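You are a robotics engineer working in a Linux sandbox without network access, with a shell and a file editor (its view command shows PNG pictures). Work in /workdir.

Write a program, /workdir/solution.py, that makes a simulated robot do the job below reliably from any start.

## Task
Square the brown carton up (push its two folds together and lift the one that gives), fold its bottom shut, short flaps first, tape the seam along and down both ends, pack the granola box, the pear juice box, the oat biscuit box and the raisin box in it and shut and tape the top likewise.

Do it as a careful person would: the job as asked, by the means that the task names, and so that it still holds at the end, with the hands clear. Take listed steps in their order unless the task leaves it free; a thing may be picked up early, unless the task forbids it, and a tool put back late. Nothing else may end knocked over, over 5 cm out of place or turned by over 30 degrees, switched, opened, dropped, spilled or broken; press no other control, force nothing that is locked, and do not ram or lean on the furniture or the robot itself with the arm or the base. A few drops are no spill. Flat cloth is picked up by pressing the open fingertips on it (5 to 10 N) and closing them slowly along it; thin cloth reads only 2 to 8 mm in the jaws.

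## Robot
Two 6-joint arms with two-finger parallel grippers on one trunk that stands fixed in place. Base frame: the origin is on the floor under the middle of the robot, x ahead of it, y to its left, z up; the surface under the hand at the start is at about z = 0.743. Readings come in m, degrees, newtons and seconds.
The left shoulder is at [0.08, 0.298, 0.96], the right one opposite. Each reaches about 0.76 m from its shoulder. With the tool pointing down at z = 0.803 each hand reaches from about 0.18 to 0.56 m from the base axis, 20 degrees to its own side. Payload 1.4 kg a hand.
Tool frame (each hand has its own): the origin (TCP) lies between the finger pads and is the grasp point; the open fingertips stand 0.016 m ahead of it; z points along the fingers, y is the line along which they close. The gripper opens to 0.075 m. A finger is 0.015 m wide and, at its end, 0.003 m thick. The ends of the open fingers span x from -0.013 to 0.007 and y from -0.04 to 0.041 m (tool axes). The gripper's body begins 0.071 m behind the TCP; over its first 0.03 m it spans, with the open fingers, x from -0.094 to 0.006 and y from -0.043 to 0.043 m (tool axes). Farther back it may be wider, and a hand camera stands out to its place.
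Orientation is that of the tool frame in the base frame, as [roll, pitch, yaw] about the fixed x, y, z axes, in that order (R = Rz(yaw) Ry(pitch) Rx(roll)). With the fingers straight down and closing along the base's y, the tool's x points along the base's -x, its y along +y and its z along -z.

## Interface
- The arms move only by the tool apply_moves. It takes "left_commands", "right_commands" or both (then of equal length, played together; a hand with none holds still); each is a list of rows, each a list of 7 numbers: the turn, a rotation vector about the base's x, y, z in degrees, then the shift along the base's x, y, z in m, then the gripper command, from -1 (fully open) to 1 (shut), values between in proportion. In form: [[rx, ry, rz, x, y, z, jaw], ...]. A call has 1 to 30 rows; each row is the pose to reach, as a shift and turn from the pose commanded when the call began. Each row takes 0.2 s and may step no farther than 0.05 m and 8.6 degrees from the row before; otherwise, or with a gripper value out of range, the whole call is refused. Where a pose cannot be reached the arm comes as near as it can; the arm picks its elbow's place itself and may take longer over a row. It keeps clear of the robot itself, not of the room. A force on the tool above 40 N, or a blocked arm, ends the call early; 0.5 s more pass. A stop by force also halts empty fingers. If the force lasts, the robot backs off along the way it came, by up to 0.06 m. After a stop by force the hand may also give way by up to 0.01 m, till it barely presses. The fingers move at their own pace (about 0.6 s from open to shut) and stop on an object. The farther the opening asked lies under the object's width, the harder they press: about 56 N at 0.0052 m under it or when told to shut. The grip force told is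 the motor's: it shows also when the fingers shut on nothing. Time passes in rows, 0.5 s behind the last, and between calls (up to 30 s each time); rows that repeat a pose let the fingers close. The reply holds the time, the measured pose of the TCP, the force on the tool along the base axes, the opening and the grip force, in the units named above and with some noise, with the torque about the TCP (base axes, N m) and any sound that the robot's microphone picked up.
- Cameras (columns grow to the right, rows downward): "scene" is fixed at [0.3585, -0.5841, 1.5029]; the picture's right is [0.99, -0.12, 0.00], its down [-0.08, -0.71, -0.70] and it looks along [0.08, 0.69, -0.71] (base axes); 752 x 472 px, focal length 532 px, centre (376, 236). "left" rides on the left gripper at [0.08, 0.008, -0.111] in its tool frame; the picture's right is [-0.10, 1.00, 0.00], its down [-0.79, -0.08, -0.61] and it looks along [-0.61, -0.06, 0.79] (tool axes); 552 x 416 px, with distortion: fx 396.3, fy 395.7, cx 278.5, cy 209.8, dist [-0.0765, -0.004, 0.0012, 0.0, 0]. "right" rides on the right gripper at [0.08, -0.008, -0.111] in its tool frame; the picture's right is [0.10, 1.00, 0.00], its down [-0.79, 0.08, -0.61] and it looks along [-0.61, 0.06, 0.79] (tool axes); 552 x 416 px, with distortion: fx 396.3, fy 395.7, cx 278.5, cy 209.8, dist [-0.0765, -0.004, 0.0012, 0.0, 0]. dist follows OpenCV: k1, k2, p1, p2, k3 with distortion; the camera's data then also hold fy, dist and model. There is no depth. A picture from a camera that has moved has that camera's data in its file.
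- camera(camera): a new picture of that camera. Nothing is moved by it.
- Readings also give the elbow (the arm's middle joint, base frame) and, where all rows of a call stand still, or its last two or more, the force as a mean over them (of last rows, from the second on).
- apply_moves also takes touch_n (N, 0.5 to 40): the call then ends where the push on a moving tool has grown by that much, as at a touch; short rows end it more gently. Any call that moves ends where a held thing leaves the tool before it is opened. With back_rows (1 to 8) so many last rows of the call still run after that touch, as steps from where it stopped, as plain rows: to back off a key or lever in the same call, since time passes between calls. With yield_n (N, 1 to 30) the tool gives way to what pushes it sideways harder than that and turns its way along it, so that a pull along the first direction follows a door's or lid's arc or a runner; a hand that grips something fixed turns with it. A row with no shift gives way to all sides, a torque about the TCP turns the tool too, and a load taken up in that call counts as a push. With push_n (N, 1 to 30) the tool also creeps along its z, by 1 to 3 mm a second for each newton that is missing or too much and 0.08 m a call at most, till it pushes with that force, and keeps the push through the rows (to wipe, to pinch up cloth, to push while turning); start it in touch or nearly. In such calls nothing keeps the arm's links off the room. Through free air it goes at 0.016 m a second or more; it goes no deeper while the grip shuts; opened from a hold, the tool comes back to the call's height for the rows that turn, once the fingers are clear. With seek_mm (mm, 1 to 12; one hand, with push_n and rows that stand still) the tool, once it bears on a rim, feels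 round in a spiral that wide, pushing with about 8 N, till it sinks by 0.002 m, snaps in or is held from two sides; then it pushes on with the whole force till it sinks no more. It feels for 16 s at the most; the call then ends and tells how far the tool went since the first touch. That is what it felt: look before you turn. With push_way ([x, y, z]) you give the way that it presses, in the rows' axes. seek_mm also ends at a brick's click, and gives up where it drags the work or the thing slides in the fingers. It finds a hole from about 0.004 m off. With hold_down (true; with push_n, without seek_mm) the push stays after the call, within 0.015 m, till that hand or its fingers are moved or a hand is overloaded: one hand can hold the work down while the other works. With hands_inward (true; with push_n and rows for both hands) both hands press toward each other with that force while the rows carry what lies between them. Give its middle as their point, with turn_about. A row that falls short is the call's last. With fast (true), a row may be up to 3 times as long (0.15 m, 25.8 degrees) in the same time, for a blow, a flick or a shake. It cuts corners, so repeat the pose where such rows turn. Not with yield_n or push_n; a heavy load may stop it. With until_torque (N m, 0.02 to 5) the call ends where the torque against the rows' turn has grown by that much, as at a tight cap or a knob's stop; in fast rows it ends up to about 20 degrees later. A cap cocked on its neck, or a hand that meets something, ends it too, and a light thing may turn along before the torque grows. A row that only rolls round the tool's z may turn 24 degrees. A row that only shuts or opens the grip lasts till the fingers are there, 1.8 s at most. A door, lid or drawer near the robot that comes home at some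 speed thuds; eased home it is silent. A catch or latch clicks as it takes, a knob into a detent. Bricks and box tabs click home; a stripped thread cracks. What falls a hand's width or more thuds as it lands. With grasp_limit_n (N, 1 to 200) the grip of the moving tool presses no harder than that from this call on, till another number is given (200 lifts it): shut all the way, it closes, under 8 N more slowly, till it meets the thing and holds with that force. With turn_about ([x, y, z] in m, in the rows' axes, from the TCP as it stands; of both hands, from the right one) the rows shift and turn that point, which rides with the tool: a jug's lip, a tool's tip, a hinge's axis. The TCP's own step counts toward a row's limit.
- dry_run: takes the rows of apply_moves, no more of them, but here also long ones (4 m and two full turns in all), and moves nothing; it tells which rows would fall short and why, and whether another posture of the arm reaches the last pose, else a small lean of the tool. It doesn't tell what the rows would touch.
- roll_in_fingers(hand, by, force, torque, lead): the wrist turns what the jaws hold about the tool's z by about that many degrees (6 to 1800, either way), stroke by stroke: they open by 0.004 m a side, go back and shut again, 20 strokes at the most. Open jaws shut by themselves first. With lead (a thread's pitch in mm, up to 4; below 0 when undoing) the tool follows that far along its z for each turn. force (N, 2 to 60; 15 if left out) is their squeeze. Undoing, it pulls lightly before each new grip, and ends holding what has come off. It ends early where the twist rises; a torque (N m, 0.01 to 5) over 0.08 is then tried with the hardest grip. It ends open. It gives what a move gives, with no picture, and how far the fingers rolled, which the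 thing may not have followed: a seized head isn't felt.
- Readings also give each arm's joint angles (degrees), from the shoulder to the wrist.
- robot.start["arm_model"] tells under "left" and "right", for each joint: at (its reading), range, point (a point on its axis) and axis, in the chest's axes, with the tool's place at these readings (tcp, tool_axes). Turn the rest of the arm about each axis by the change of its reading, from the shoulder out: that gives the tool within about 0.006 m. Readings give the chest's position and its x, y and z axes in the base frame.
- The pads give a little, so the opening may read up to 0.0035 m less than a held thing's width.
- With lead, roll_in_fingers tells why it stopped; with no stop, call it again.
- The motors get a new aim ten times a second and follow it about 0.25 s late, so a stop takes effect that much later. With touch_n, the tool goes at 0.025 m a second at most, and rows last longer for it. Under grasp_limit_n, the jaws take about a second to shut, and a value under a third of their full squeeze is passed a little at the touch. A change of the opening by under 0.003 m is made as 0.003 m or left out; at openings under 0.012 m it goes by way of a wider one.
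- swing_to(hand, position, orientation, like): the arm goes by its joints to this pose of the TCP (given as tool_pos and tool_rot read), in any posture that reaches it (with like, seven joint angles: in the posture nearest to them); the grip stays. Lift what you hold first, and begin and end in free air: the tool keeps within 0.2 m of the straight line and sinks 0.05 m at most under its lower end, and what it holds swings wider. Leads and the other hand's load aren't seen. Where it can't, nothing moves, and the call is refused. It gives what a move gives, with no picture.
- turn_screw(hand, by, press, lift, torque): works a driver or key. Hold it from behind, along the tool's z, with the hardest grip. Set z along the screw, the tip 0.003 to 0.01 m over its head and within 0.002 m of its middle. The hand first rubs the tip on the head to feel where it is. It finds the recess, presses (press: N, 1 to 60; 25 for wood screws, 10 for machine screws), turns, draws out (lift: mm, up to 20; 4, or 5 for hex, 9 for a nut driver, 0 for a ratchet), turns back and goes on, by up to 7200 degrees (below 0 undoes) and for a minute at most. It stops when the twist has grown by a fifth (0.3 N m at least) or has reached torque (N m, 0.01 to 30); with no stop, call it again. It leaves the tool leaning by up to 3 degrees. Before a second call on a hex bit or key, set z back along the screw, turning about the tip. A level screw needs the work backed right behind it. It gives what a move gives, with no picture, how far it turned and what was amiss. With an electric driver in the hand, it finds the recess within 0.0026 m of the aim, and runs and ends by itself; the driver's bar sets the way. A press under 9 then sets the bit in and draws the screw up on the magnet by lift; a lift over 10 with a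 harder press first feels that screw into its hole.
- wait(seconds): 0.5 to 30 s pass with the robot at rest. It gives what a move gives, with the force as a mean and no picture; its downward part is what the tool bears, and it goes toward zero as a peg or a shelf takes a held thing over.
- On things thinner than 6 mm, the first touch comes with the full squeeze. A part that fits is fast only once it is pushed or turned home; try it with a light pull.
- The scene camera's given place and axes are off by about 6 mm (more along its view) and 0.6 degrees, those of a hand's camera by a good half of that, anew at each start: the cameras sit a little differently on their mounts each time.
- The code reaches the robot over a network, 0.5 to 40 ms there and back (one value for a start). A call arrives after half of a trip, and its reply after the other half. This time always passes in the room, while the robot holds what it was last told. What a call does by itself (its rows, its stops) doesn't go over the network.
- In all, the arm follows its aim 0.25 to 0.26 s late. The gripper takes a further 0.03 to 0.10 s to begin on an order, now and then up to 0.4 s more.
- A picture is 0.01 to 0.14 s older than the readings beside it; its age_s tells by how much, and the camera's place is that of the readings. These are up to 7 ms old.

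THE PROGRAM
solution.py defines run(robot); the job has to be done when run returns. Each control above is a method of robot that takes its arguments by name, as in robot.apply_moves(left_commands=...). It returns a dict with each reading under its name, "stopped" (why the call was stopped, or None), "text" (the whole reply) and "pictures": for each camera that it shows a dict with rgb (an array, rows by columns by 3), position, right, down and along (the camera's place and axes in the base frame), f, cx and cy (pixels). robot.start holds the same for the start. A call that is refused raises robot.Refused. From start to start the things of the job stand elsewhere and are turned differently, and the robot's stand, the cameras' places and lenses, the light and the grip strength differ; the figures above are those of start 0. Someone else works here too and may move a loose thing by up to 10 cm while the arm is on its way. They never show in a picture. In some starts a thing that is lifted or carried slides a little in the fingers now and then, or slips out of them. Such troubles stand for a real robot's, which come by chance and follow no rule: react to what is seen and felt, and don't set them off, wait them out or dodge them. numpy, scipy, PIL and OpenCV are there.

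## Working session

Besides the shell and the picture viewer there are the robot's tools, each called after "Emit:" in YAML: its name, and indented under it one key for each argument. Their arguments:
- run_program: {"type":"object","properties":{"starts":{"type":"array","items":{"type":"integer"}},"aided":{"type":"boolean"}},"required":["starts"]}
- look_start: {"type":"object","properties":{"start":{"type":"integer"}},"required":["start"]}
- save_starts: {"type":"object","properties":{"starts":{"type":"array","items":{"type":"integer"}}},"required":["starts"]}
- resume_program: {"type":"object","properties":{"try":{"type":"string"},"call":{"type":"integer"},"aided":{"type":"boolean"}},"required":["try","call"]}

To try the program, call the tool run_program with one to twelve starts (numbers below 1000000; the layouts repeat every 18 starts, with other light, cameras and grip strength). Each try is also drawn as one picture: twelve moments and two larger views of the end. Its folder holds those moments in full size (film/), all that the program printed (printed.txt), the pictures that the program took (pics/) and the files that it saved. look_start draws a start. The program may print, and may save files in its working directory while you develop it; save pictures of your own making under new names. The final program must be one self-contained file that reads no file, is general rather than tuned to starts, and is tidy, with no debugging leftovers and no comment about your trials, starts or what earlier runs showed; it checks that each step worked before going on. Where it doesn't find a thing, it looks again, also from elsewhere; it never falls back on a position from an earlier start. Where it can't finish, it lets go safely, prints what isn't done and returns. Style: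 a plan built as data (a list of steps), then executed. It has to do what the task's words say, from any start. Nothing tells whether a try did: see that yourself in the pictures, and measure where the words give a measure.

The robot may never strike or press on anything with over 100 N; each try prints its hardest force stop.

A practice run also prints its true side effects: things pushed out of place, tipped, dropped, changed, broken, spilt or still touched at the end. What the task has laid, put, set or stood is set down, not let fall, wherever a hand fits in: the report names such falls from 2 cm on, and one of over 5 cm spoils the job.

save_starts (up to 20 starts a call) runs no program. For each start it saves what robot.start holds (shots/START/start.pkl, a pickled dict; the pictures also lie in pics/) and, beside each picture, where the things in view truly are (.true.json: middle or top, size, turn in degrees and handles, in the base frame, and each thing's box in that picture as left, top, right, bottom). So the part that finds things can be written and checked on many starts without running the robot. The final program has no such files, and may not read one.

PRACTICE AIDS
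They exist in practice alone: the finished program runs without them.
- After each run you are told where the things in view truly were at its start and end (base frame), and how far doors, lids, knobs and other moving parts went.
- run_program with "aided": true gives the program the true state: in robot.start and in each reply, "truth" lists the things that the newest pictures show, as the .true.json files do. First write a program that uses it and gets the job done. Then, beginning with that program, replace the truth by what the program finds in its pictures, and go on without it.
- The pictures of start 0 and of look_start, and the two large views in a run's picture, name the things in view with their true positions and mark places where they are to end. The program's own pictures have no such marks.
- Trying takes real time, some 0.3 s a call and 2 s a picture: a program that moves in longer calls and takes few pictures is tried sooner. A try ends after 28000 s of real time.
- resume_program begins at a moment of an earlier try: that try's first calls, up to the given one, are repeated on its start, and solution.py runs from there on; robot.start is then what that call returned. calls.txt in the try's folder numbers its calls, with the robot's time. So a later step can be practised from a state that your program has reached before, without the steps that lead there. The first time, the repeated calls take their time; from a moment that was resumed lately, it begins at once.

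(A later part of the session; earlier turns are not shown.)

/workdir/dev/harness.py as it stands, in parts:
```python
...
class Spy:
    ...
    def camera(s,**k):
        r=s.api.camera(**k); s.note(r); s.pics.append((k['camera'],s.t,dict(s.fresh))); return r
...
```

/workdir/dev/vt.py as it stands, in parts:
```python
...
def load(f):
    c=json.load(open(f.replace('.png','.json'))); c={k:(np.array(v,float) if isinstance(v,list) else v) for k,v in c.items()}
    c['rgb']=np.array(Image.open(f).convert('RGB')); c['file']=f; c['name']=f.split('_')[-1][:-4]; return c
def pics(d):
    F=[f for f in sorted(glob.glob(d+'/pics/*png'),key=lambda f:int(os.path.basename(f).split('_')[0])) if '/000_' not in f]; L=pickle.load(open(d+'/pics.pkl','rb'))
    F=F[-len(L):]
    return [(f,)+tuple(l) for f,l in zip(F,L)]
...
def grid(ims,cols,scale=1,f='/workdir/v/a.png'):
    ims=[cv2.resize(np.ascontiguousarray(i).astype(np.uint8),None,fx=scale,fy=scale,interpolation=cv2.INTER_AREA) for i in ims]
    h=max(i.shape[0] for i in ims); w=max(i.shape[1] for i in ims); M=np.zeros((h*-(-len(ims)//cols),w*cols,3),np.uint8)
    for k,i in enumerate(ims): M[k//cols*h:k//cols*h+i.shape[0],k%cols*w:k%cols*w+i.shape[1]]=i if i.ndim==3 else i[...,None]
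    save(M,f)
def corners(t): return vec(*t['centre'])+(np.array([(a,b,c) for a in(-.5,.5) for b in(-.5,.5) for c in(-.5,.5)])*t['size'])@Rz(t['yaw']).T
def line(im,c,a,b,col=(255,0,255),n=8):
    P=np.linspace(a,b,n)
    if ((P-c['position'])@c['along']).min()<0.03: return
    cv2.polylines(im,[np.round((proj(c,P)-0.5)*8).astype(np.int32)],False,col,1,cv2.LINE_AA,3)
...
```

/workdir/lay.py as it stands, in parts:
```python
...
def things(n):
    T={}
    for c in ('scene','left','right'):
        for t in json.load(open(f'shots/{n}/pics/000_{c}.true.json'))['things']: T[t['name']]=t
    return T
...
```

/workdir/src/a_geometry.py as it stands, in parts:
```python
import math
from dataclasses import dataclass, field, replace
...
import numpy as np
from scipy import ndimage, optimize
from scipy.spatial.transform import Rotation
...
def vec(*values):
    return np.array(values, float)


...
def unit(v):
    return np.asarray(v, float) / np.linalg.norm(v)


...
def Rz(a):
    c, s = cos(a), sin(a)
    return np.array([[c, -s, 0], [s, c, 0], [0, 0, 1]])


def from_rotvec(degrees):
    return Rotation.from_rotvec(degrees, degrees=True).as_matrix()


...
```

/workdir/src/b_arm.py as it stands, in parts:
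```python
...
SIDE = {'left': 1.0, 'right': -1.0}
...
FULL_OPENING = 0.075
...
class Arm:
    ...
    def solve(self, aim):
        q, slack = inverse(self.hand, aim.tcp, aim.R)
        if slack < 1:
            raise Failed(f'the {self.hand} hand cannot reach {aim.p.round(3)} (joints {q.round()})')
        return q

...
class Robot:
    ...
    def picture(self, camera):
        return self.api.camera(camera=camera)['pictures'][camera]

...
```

View /workdir/v/a.png

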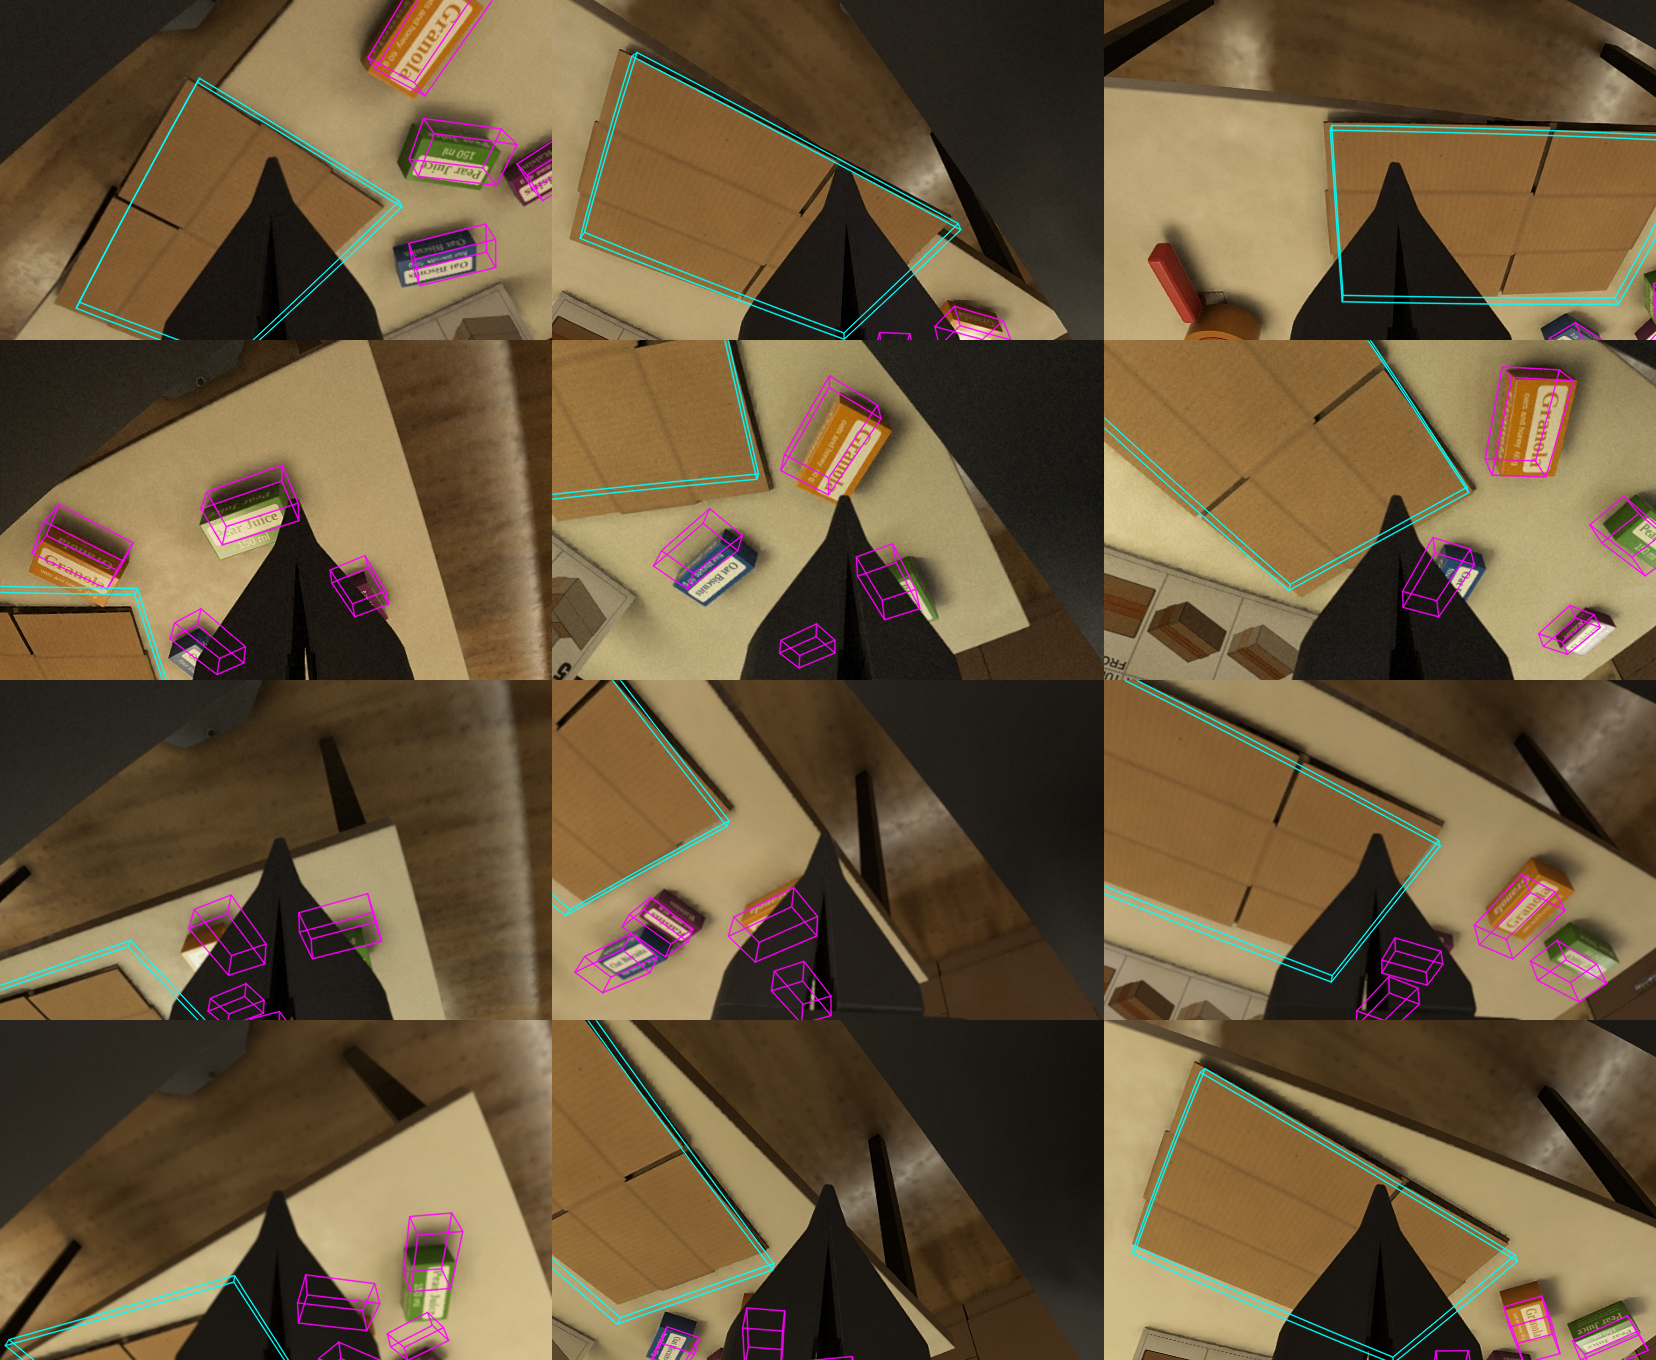

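```bash
cd /workdir
cat > /tmp/e.py <<'EOF'
exec(open('/workdir/dev/vt.py').read())
# finger silhouettes: max over pictures
ims=[]
for cam in ('left','right'):
    for F in (glob.glob(f'shots/*/pics/000_{cam}.png'),[f for f in glob.glob(f'runs/043*/pics/*_{cam}.png') if '/000' not in f]):
        A=np.array([np.array(Image.open(f).convert('RGB')).astype(np.int16) for f in F]); m=np.percentile(A[...,0]-A[...,2],88,axis=0); im=np.clip(m*4,0,255).astype(np.uint8); im=np.dstack([im]*3)
        im[::50]=(255,0,0); im[:,::50]=(255,0,0); ims.append(im)
grid(ims,2,1)
print({(round(load(f)['f']),round(load(f)['cx']),round(load(f)['cy']),load(f)['rgb'].shape) for f in glob.glob('shots/?/pics/000_*t.png')})
print({(round(load(f)['f']),load(f)['rgb'].shape,'dist' in load(f)) for f in glob.glob('shots/*/pics/000_scene.png')})
s=[pickle.load(open(f'shots/{n}/start.pkl','rb')) for n in range(4)]
for x in s:
  for h in SIDE:
    R=Rotation.from_euler('xyz',x[h+'_tool_rot'],degrees=True).as_matrix(); c=x['pictures'][h]; print(R.T@(c['position']-x[h+'_tool_pos']),R.T@c['along'],R.T@c['right'])
EOF
python3 /tmp/e.py | cut -c1-700
```

```text
{(396, 278, 210, (416, 552, 3))}
{(518, (472, 752, 3), False), (616, (472, 752, 3), False), (594, (472, 752, 3), False), (529, (472, 752, 3), False), (492, (472, 752, 3), False), (629, (472, 752, 3), False), (576, (472, 752, 3), False), (564, (472, 752, 3), False), (542, (472, 752, 3), False), (627, (472, 752, 3), False), (532, (472, 752, 3), False), (639, (472, 752, 3), False), (520, (472, 752, 3), False), (589, (472, 752, 3), False), (554, (472, 752, 3), False), (628, (472, 752, 3), False), (479, (472, 752, 3), False), (431, (472, 752, 3), False), (527, (472, 752, 3), False), (466, (472, 752, 3), False), (588, (472, 752, 3), False), (566, (472, 752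, 3), False), (515, (472, 752, 3), False), (544, (472, 752, 3), False), (59
[ 0.081  0.009 -0.111] [-0.609 -0.06   0.791] [-0.098  0.995 -0.   ]
[ 0.08  -0.007 -0.111] [-0.609  0.06   0.791] [0.098 0.995 0.   ]
[ 0.081  0.008 -0.111] [-0.61  -0.059  0.791] [-0.097  0.995  0.   ]
[ 0.08  -0.008 -0.111] [-0.609  0.061  0.791] [ 0.099  0.995 -0.001]
[ 0.081  0.008 -0.11 ] [-0.61  -0.059  0.79 ] [-0.098  0.995 -0.001]
[ 0.08  -0.008 -0.111] [-0.609  0.06   0.791] [ 0.097  0.995 -0.001]
[ 0.081  0.008 -0.111] [-0.609 -0.058  0.791] [-0.097  0.995 -0.001]
[ 0.081 -0.008 -0.111] [-0.609  0.061  0.791] [ 0.098  0.995 -0.001]
```

View /workdir/v/a.png

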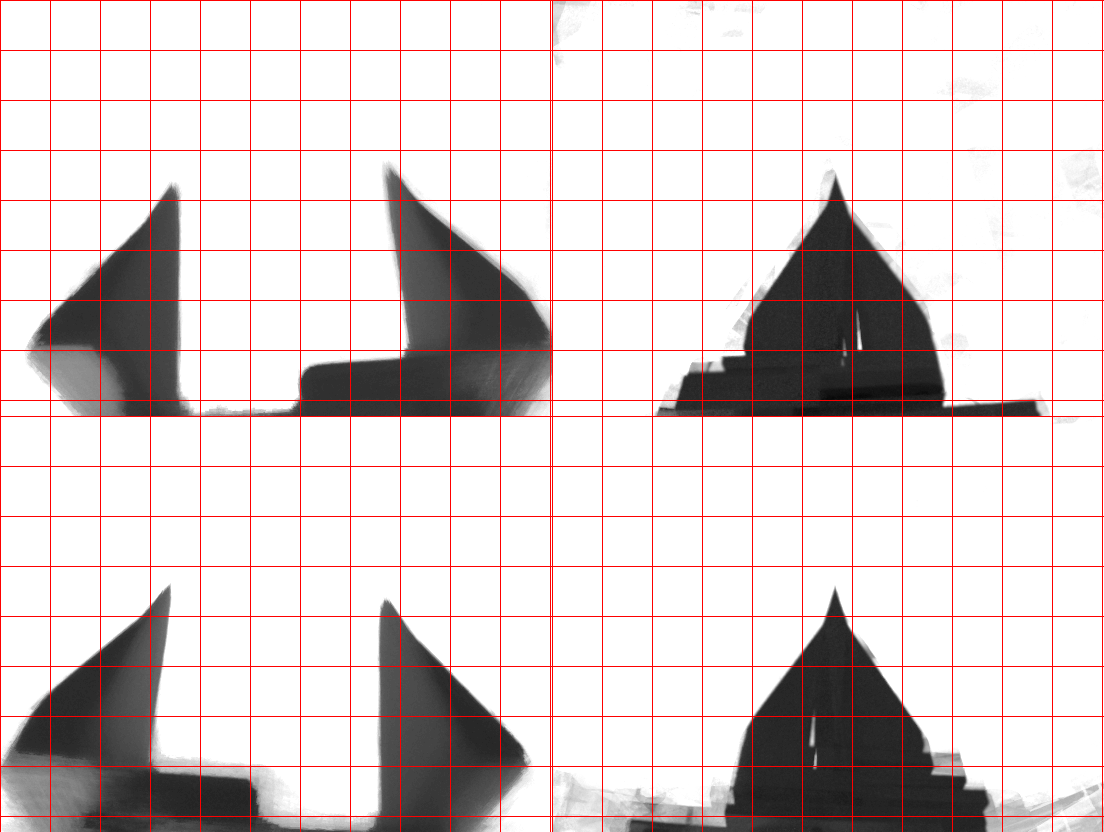

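```bash
cd /workdir && cat > src/c_view.py <<'EOF'

# ---------------------------------------------------------------- pictures

# Outlines of the two fingers in the left hand's picture, shut and fully open.
FINGERS_SHUT = np.array([[(283, 160), (268, 205), (190, 315), (185, 350), (292, 350)],
                         [(283, 160), (298, 205), (378, 315), (392, 350), (288, 350)]])
FINGERS_OPEN = np.array([[(175, 180), (148, 215), (40, 325), (25, 350), (182, 350)],
                         [(387, 160), (420, 200), (530, 290), (552, 350), (405, 350)]])
TO_TONES = np.array([[0.35, 0.45, 0.2], [1, -1, 0], [0, 1, -1]], np.float32)


class View:
    """A picture with its camera. Its tones are logarithms: brightness, red over green, green over blue."""

    def __init__(self, camera, picture, opening=0.0, balls=None):
        self.camera, self.balls = camera, balls
        self.place = vec(*picture['position'])
        self.axes = np.stack([unit(picture[k]) for k in ('right', 'down', 'along')], axis=1)
        self.focal = vec(picture['f'], picture.get('fy', picture['f']))
        self.middle = vec(picture['cx'], picture['cy']) - 0.5
        self.k1, self.k2 = picture.get('dist', (0, 0))[:2]
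        smooth = cv2.GaussianBlur(np.asarray(picture['rgb'], np.float32), (0, 0), 0.8)
        self.tones = np.log(smooth + 10) @ TO_TONES.T
        self.free = np.ones(smooth.shape[:2], np.uint8)
        if camera in SIDE:
            self.free[342:] = 0
            for finger in FINGERS_SHUT + (FINGERS_OPEN - FINGERS_SHUT) * opening / FULL_OPENING:
                outline = np.int32([(278 + (u - 278) * SIDE[camera], v) for u, v in finger])
                cv2.fillPoly(self.free, [outline], 0)
                cv2.polylines(self.free, [outline], True, 0, 26)

    def pose(self, error):
        """The camera's place and axes with an error (turn, shift; in its own axes) taken into account."""
        pivot = vec(0, -0.005, 0.137) * (self.camera in SIDE)
        axes = self.axes @ from_rotvec(error[:3])
        return self.place + self.axes @ (pivot + error[3:]) - axes @ pivot, axes

    def correct(self, error):
        self.place, self.axes = self.pose(error)

    def project(self, points, error=None):
        place, axes = (self.place, self.axes) if error is None else self.pose(error)
        local = (points - place) @ axes
        xy = local[..., :2] / np.maximum(local[..., 2:], 0.01)
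        r = np.minimum(np.sum(xy ** 2, axis=-1, keepdims=True), 2.5)
        return self.middle + self.focal * xy * (1 + self.k1 * r + self.k2 * r * r)

    def at_height(self, pixels, z):
        """Where the rays through pixels meet a level plane."""
        xy = seen = (pixels - self.middle) / self.focal
        for _ in range(4):
            r = np.sum(xy ** 2, axis=-1, keepdims=True)
            xy = seen / (1 + self.k1 * r + self.k2 * r * r)
        rays = xy @ self.axes[:, :2].T + self.axes[:, 2]
        return self.place + rays * (z - self.place[2]) / np.minimum(rays[..., 2:], -0.02)

    def shows(self, points):
        """Which points lie in the picture and are not hidden by the robot."""
        flat = points.reshape(-1, 3)
        u, v = np.rint(np.clip(self.project(flat), -9, 9999)).astype(int).T
        rows, columns = self.free.shape
        shown = (u > 2) & (v > 2) & (u < columns - 3) & (v < rows - 3)
        shown[shown] = self.free[v[shown], u[shown]]
        if self.balls is not None:
            rays, centres = flat[shown] - self.place, self.balls[:, :3] - self.place
            length = np.linalg.norm(rays, axis=1, keepdims=True)
            along = rays / length @ centres.T
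            hit = np.sum(centres ** 2, axis=1) - along ** 2 < (self.balls[:, 3] + 0.012) ** 2
            shown[shown] = ~np.any(hit & (along > 0) & (along < length), axis=1)
        return shown.reshape(points.shape[:-1])


def sample(image, pixels):
    return cv2.remap(image, np.float32(pixels), None, cv2.INTER_LINEAR, borderMode=cv2.BORDER_REPLICATE)


def panel(corner, side, other_side):
    return np.array([corner, corner + side, corner + side + other_side, corner + other_side])


def behind(panels, eye, points, margin=0.004):
    """Which points are hidden from the eye by one of the rectangular panels."""
    corner, a, b = panels[:, 0], panels[:, 1] - panels[:, 0], panels[:, 3] - panels[:, 0]
    normal, rays = np.cross(a, b), points - eye
    share = np.sum((corner - eye) * normal, axis=1) / (rays @ normal.T + 1e-15)
    hit = eye + rays[:, None] * share[..., None] - corner
    inside = [np.abs(np.sum(hit * side, axis=-1) / np.sum(side * side, axis=-1) - 0.5) < 0.5 for side in (a, b)]
    ahead = (1 - share) * np.linalg.norm(rays, axis=1, keepdims=True) > margin
    return np.any(inside[0] & inside[1] & (share > 0) & ahead, axis=1)


class Edges:
    """Short pieces of the panels' edges that a view shows, each with the steps in tone found across it."""

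    def __init__(self, view, panels, error, likeness, reach):
        self.view = view
        starts, ends = panels.reshape(-1, 3), np.roll(panels, -1, axis=1).reshape(-1, 3)
        length = np.linalg.norm(view.project(starts, error) - view.project(ends, error), axis=1)
        count = np.clip(np.rint(length / 20), 1, 9).astype(int) * (length > 7)
        edge = np.repeat(np.arange(len(count)), count)
        share = np.concatenate([(np.arange(n) + 0.5) / max(n, 1) for n in count])
        spread = share[:, None] + np.linspace(-0.4, 0.4, 7) / count[edge, None]
        points = starts[edge, None] + (ends - starts)[edge, None] * spread[..., None]
        moved = copy.copy(view)
        moved.correct(error)
        probes = points[:, ::3].reshape(-1, 3)
        seen = (moved.shows(probes) & ~behind(panels, moved.place, probes)).reshape(-1, 3).all(axis=1)
        middles = points[:, 3]
        twin = np.triu(np.linalg.norm(middles[:, None] - middles, axis=-1) < 0.003, 1)
        seen &= ~np.any(twin & seen[:, None], axis=0)
        self.edge, self.share = edge[seen], share[seen]
        self.normal, self.found, self.weight = np.zeros((0, 2)), np.zeros((0, 4)), np.zeros((0, 4))
        if seen.any():
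            self.search(moved.project(points[seen]), moved.project(panels.mean(axis=1))[self.edge // 4], likeness, reach)

    def search(self, pixels, inner, likeness, reach):
        way = pixels[:, -1] - pixels[:, 0]
        normal = way[:, ::-1] * (1, -1) / np.linalg.norm(way, axis=1, keepdims=True)
        self.normal = normal * np.where(np.sum(normal * (pixels[:, 3] - inner), axis=1) < 0, -1, 1)[:, None]
        offsets = np.arange(-reach - 4, reach + 5)
        grid = (pixels[:, :, None] + self.normal[:, None, None] * offsets[:, None]).reshape(-1, len(offsets), 2)
        tones = sample(self.view.tones, grid).reshape(len(pixels), 7, -1, 3).mean(axis=1)
        free = sample(self.view.free, grid).reshape(len(pixels), 7, -1).min(axis=1)[:, 4:-4]
        step = np.linalg.norm((tones[:, 4:-2] + tones[:, 5:-1] - tones[:, 2:-4] - tones[:, 1:-5]) * (0.5, 1, 1), axis=-1)
        before, here, after = step[:, :-2], step[:, 1:-1], step[:, 2:]
        weight = (here > before) * (here >= after) * free * here ** 2 / (here ** 2 + 0.16 ** 2)
        weight = weight * (0.15 + 0.85 * likeness(tones[:, 1:-7]))
        exact = offsets[4:-4] + np.clip(0.5 * (after - before) / np.maximum(2 * here - before - after, 1e-6), -0.5, 0.5)
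        best = np.argsort(-weight, axis=1)[:, :4]
        self.weight = np.take_along_axis(weight, best, axis=1)
        self.found = np.take_along_axis(exact, best, axis=1) + np.sum(pixels[:, 3] * self.normal, axis=1, keepdims=True)

    def expected(self, panels, error):
        start, end = panels.reshape(-1, 3)[self.edge], np.roll(panels, -1, axis=1).reshape(-1, 3)[self.edge]
        return np.sum(self.view.project(start + (end - start) * self.share[:, None], error) * self.normal, axis=1)


@dataclass
class Fit:
    values: np.ndarray      # the model's parameters
    errors: np.ndarray      # the pose error of each view
    support: float          # the share of the expected edges that were found
    evidence: float         # how many pieces of edge were found


def agree(slopes, found, weight, trials, blurs):
    """Pull trial solutions toward the nearest steps in tone; gives the best one and how well each piece fits."""
    for blur in blurs:
        miss = found - (trials @ slopes.T)[..., None]
        match = weight * np.exp(-0.5 * (miss / blur) ** 2)
        total = match.sum(axis=-1)
        score = np.log(0.25 + np.minimum(total, 1)).sum(axis=1) - 0.5 * np.sum(trials ** 2, axis=1)
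        keep = np.argsort(-score)[:24]
        trust = match[keep] / (0.25 + total[keep, :, None]) / blur ** 2
        normal = (slopes.T * trust.sum(axis=-1)[:, None]) @ slopes + np.eye(slopes.shape[1])
        trials = np.linalg.solve(normal, (np.sum(trust * found, axis=-1) @ slopes)[..., None])[..., 0]
    return trials[0], np.minimum(total[keep[0]], 1)


def fit_model(views, model, start, doubt, view_doubt, likeness):
    """Fit model(values) -> panels to the edges in views, along with the views' own pose errors.

    doubt is the standard deviation of each value; view_doubt maps unit unknowns to the views' errors.
    """
    count = len(start)
    scale = linalg.block_diag(np.diag(doubt), view_doubt)
    origin = np.r_[start, np.zeros(6 * len(views))]
    nudges = np.r_[np.asarray(doubt) * 0.01 + 1e-9, np.tile(np.repeat([0.01, 1e-4], 3), len(views))]
    unknown, match = np.zeros(scale.shape[1]), np.zeros(1)
    for reach, tries, blurs in ((36, 500, (9, 8, 7, 6, 5, 4, 3, 2.5, 2, 2)), (14, 60, (5, 4, 3, 2, 1.5, 1.5)),
                                (5, 0, (2, 1.5, 1.5))):
        x = origin + scale @ unknown
        panels, errors = model(x[:count]), x[count:].reshape(-1, 6)
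        edges = [Edges(view, panels, error, likeness, reach) for view, error in zip(views, errors)]
        now = [e.expected(panels, error) for e, error in zip(edges, errors)]
        if sum(map(len, now)) < 4:
            return Fit(x[:count], errors, 0.0, 0.0)
        nudged = [model(x[:count] + nudge) for nudge in np.diag(nudges[:count])]
        by_value = np.vstack([np.array([e.expected(p, error) - n for p in nudged]).T
                              for e, error, n in zip(edges, errors, now)])
        by_error = linalg.block_diag(*[np.array([e.expected(panels, error + d) - n for d in np.diag(nudges[-6:])]).T
                                       for e, error, n in zip(edges, errors, now)])
        slopes = np.hstack([by_value, by_error]) / nudges @ scale
        found = np.vstack([e.found for e in edges]) + (slopes @ unknown - np.concatenate(now))[:, None]
        scatter = np.random.default_rng(0).normal(0, reach / 36, (tries, len(unknown)))
        unknown, match = agree(slopes, found, np.vstack([e.weight for e in edges]),
                               np.vstack([unknown, unknown + scatter]), blurs)
    x = origin + scale @ unknown
    return Fit(x[:count], x[count:].reshape(-1, 6), float(match.mean()), float(match.sum()))
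EOF
sed -i 's/^import math$/import copy\nimport math/; s/from scipy import ndimage, optimize/from scipy import linalg, ndimage, optimize/' src/a_geometry.py
cat >> dev/vt.py <<'EOF'
def box_panels(t):
    C=corners(t); return np.array([C[list(i)] for i in ((1,5,7,3),(0,1,3,2),(4,5,7,6),(0,4,5,1),(2,6,7,3))])
def flat_panels(t,z):
    R=Rz(t['yaw']); c=vec(*t['centre'][:2],z)
    return np.array([panel(c+R@vec(-.119,-.132,.007),R@vec(.166,0,.005),R@vec(0,.264,0)),panel(c+R@vec(.054,-.1355,.013),R@vec(.236,0,0),R@vec(0,.271,0))])
def draw(im,v,panels,err=None,col=(0,255,255)):
    for p in panels:
        P=np.concatenate([np.linspace(p[i],p[(i+1)%4],14) for i in range(4)]); pl=v.pose(err)[0] if err is not None else v.place
        ok=~behind(panels,pl,P); U=np.round(np.clip(v.project(P,err),-3000,3000)*8).astype(int)
        for i in range(len(P)-1):
            if ok[i] and ok[i+1]: cv2.line(im,tuple(U[i]),tuple(U[i+1]),col,1,cv2.LINE_AA,3)
    return im
EOF
cat > /tmp/e.py <<'EOF'
exec(open('/workdir/dev/vt.py').read())
import time
ims=[]
for d in sorted(glob.glob('runs/043*')):
    P=pics(d); T={}; print(d)
    for p in P: T.update(p[3])
    z=T['granola box']['foot_top_z'][0]
    pan=np.concatenate([box_panels(x) for n,x in T.items() if n.endswith('box')]+[flat_panels(T['brown carton'],z)])
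    for cam in ('left','right','scene'):
      for f in [d+f'/pics/000_{cam}.png']+[p[0] for p in P if p[1]==cam]:
        c=load(f); v=View(cam,c,0.075*('/000' in f)); t0=time.time()
        F=fit_model([v],lambda x:pan,[0],[1],np.diag([2,2,2,.003,.003,.003]) if cam!='scene' else np.diag([.5,.5,.5,.005,.005,.008]),lambda t:1)
        if F.evidence>12:
            Rt=np.array([[-.098*SIDE.get(cam,0),.995,0],[-.787,-.078*SIDE.get(cam,0),-.612],[-.609,-.06*SIDE.get(cam,0),.791]]).T if cam!='scene' else np.eye(3)
            print('  ',f[-13:-4],'rot',(Rt@F.errors[0,:3]).round(1),'shift',(Rt@F.errors[0,3:]*1000).round(),'sup %.2f %.0f'%(F.support,F.evidence),'%.2fs'%(time.time()-t0))
            if '19' in d: ims.append(draw(c['rgb'].copy(),v,pan,F.errors[0])[:340,:552])
grid(ims[:9],3,0.8)
EOF
python3 /tmp/e.py
```

```text
runs/043_start0
   /000_left rot [-1.1  0.3 -2.9] shift [-4. -1. -3.] sup 0.80 69 0.02s
   /004_left rot [-0.5 -0.1 -2.4] shift [-3. -1. -2.] sup 0.85 64 0.02s
   /007_left rot [-0.6  0.2 -3. ] shift [-3.  1. -2.] sup 0.78 57 0.01s
   /011_left rot [-1.   0.1 -3. ] shift [-4.  2.  1.] sup 0.81 81 0.02s
   /014_left rot [-1.2  0.5 -2.5] shift [-1.  3.  2.] sup 0.71 26 0.01s
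   /018_left rot [-0.6  0.3 -2.2] shift [-0.  0.  2.] sup 0.80 15 0.02s
   000_right rot [-0.8  1.3 -0.3] shift [-2.  1.  4.] sup 0.73 46 0.01s
   005_right rot [-1.7 -0.3 -0.3] shift [-4.  0.  0.] sup 0.81 33 0.01s
   008_right rot [-1.5 -1.  -0.6] shift [-4. -1.  1.] sup 0.79 44 0.01s
   012_right rot [-1.3 -1.5 -0. ] shift [-1.  1. -0.] sup 0.72 12 0.02s
   019_right rot [-1.3 -0.9 -0.7] shift [0. 0. 0.] sup 0.86 56 0.01s
   000_scene rot [ 0.1 -0.1 -0.2] shift [0. 3. 6.] sup 0.79 75 0.01s
   020_scene rot [ 0.1 -0.1 -0.2] shift [0. 2. 6.] sup 0.85 80 0.01s
runs/043_start19
   /000_left rot [1.7 3.4 1.3] shift [-1. -3.  1.] sup 0.82 12 0.01s
   /007_left rot [-0.2  3.4  0.4] shift [-2. -5. -1.] sup 0.81 33 0.01s
   /010_left rot [-1.3  3.1  0.2] shift [ 1. -1. -0.] sup 0.83 45 0.01s
   /014_left rot [-1.7  4.1  0.2] shift [ 2.  3. -0.] sup 0.81 33 0.01s
   /017_left rot [-1.1  4.3  1.1] shift [ 3. -0.  2.] sup 0.83 51 0.01s
   000_right rot [-0.6  1.8  2.6] shift [-3. -8.  1.] sup 0.68 36 0.02s
   004_right rot [1.1 2.9 2.9] shift [ 0. -5. -1.] sup 0.67 50 0.02s
   008_right rot [-0.4  1.9  2.6] shift [-2. -7. -0.] sup 0.73 70 0.02s
   011_right rot [-1.3  1.2  2.8] shift [-1. -2.  2.] sup 0.66 36 0.02s
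   015_right rot [-1.9  1.8  2.5] shift [0. 2. 2.] sup 0.63 16 0.04s
   018_right rot [0.7 2.4 2.2] shift [ 0. -0.  0.] sup 0.77 14 0.01s
   000_scene rot [-0.   0.5  0. ] shift [2. 0. 1.] sup 0.68 49 0.01s
   019_scene rot [-0.   0.5 -0.1] shift [1. 0. 0.] sup 0.64 47 0.01s
runs/043_start3
   /007_left rot [ 0.9  5.3 -1.8] shift [-0. -3. -1.] sup 0.79 40 0.01s
   /010_left rot [-1.1  3.9 -1.4] shift [ 2.  3. -0.] sup 0.63 14 0.01s
   /017_left rot [ 0.4  7.2 -1.5] shift [4. 4. 0.] sup 0.79 66 0.01s
   000_right rot [-0.  -2.7  2.7] shift [-1. -0. -3.] sup 0.77 49 0.02s
   004_right rot [ 0.7 -2.8  2.6] shift [ 1.  3. -2.] sup 0.77 45 0.01s
   008_right rot [ 0.5 -2.6  2.6] shift [-1.  1. -4.] sup 0.71 56 0.01s
   011_right rot [ 0.7 -2.4  2.8] shift [-2. -0. -7.] sup 0.69 48 0.01s
   015_right rot [ 0.8 -2.7  3.5] shift [-3.  0. -3.] sup 0.77 19 0.03s
   018_right rot [ 0.3 -2.4  2.7] shift [ 0.  0. -3.] sup 0.73 19 0.01s
   000_scene rot [ 0.1 -0.7 -0. ] shift [-0. -2.  8.] sup 0.71 78 0.02s
   019_scene rot [ 0.1 -0.7 -0. ] shift [-0. -2.  9.] sup 0.80 87 0.02s
runs/043_start92
   /000_left rot [-3.  2.  2.] shift [1. 1. 0.] sup 0.41 22 0.01s
   /004_left rot [2.  5.5 1.4] shift [ 1. -2. -1.] sup 0.69 17 0.01s
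   /007_left rot [0.8 4.8 0.5] shift [2. 1. 0.] sup 0.81 20 0.01s
   /010_left rot [-2.2  3.8  0.8] shift [-1.  1.  1.] sup 0.49 16 0.01s
   /017_left rot [-0.2  7.3  0.4] shift [-1.  4.  3.] sup 0.55 49 0.01s
   000_right rot [-1.5 -1.9  0.3] shift [ 2.  5. -4.] sup 0.78 59 0.01s
   005_right rot [-0.9 -2.9  0.2] shift [ 1.  3. -1.] sup 0.78 38 0.01s
   008_right rot [-0.8 -2.4  0.2] shift [ 2.  2. -4.] sup 0.82 52 0.01s
   011_right rot [-0.6 -2.5  0.3] shift [ 0. -2. -2.] sup 0.79 30 0.01s
   018_right rot [-0.8 -2.7  0. ] shift [ 1.  1. -3.] sup 0.87 52 0.01s
   000_scene rot [0.7 0.  0.7] shift [ 1.  1. -2.] sup 0.85 83 0.01s
   019_scene rot [0.7 0.  0.7] shift [ 1.  2. -2.] sup 0.84 82 0.01s
```

View /workdir/v/a.png

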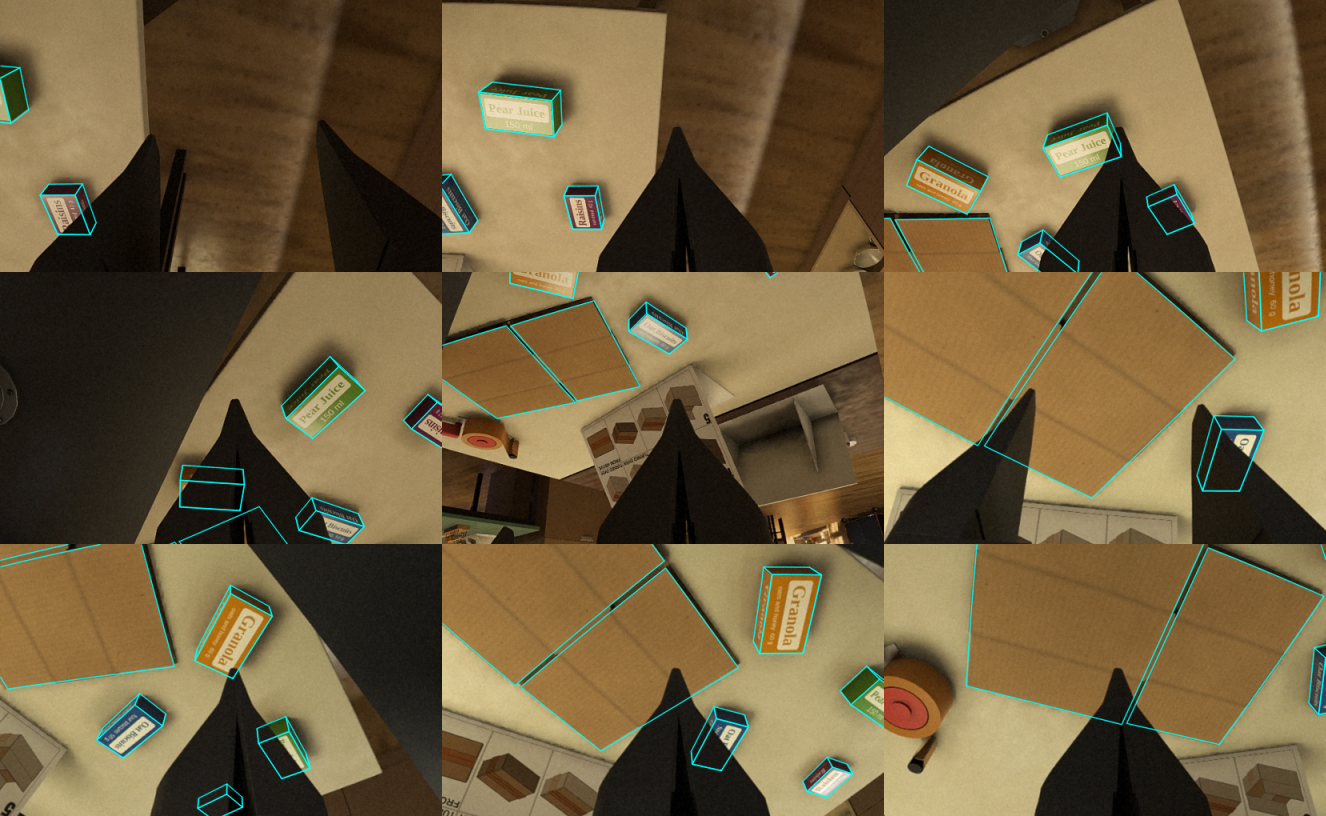

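```bash
cd /workdir
cat > /tmp/e.py <<'EOF'
exec(open('/workdir/dev/vt.py').read())
sys.path.insert(0,'/workdir'); from lay import things
def table_tone(views,z):
    P=np.stack(np.meshgrid(np.arange(.3,.75,.01),np.arange(-.5,.35,.01),[z]),-1).reshape(-1,3)
    t=np.vstack([sample(v.tones,v.project(P)[None])[0][v.shows(P)] for v in views])
    if len(t)<200: return None
    lo,hi=np.percentile(t[:,0],[78,96]); return np.median(t[(t[:,0]>=lo)&(t[:,0]<=hi)],axis=0)
D={}; W=[]
for n in range(108):
    T=things(n); z=T['granola box']['foot_top_z'][0]
    obj={k:box_panels(x) for k,x in T.items() if k.endswith('box')}
    if 'brown carton' in T: obj['carton']=flat_panels(T['brown carton'],z)
    pan=np.concatenate(list(obj.values()))
    for cam in ('left','right','scene'):
        c=load(f'shots/{n}/pics/000_{cam}.png'); v=View(cam,c,0.075)
        F=fit_model([v],lambda x:pan,[0],[1],np.diag([2,2,2,.003,.003,.003]) if cam!='scene' else np.diag([.5,.5,.5,.005,.005,.008]),lambda t:1)
        if F.evidence<20 or F.support<0.6: continue
        v.correct(F.errors[0]); w=table_tone([v],z)
        if w is None: continue
        W.append(w)
        for k,p in obj.items():
            m=np.zeros(v.free.shape,np.uint8)
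            for q in p: cv2.fillPoly(m,[np.int32(np.clip(v.project(q),-3000,3000))],1)
            m=cv2.erode(m,np.ones((3,3)))&v.free; t=v.tones[m>0]-w
            if len(t)>100: D.setdefault(k,[]).append(t[np.random.randint(len(t),size=400)])
        P=np.stack(np.meshgrid(np.arange(.1,.85,.02),np.arange(-.7,.6,.02),[z]),-1).reshape(-1,3); D.setdefault('all',[]).append(sample(v.tones,v.project(P)[None])[0][v.shows(P)]-w)
W=np.array(W); print(len(W),np.percentile(W,[0,5,50,95,100],axis=0))
ims=[]
for ax in ((1,2),(1,0)):
  for k,t in sorted(D.items()):
    t=np.vstack(t); rng=[(-1.5,1.5),(-1.5,1.5) if ax[1]==2 else (-2.5,0.5)]; H=np.histogram2d(t[:,ax[0]],t[:,ax[1]],bins=150,range=rng)[0].T[::-1]
    im=cv2.resize(np.dstack([np.clip(np.log1p(H*1e5/len(t))*45,0,255)]*3).astype(np.uint8),(300,300),interpolation=0); im[::50]=(90,0,0); im[:,::50]=(90,0,0); im[:,150]=(255,0,0); im[150 if ax[1]==2 else 50]=(255,0,0); cv2.putText(im,k,(3,14),0,.5,(255,255,0)); ims.append(im)
grid(ims,6)
for d in sorted(glob.glob('runs/043*'))[:2]:
    for f,cam,t,T in sorted(pics(d),key=lambda p:p[1]): print(cam[0],table_tone([View(cam,load(f))],.744),end=' ')
    print()
EOF
python3 /tmp/e.py
```

```text
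270 [[4.752 0.    0.215]
 [4.979 0.069 0.252]
 [5.142 0.12  0.31 ]
 [5.317 0.162 0.356]
 [5.408 0.196 0.395]]
l [5.198 0.119 0.293] l [5.064 0.124 0.303] l [5.062 0.121 0.316] l [5.091 0.125 0.308] l [5.128 0.125 0.303] r [5.119 0.123 0.313] r [5.146 0.121 0.305] r [5.158 0.124 0.314] r [5.176 0.118 0.297] r [5.147 0.125 0.32 ] s [5.064 0.102 0.319] 
l [5.061 0.156 0.325] l [5.131 0.15  0.322] l [5.114 0.146 0.339] l [5.013 0.144 0.336] l [5.038 0.143 0.349] r [5.153 0.085 0.318] r [5.186 0.082 0.304] r [4.994 0.09  0.341] r [5.141 0.088 0.33 ] r [5.175 0.09  0.279] s [5.056 0.118 0.333] 
```

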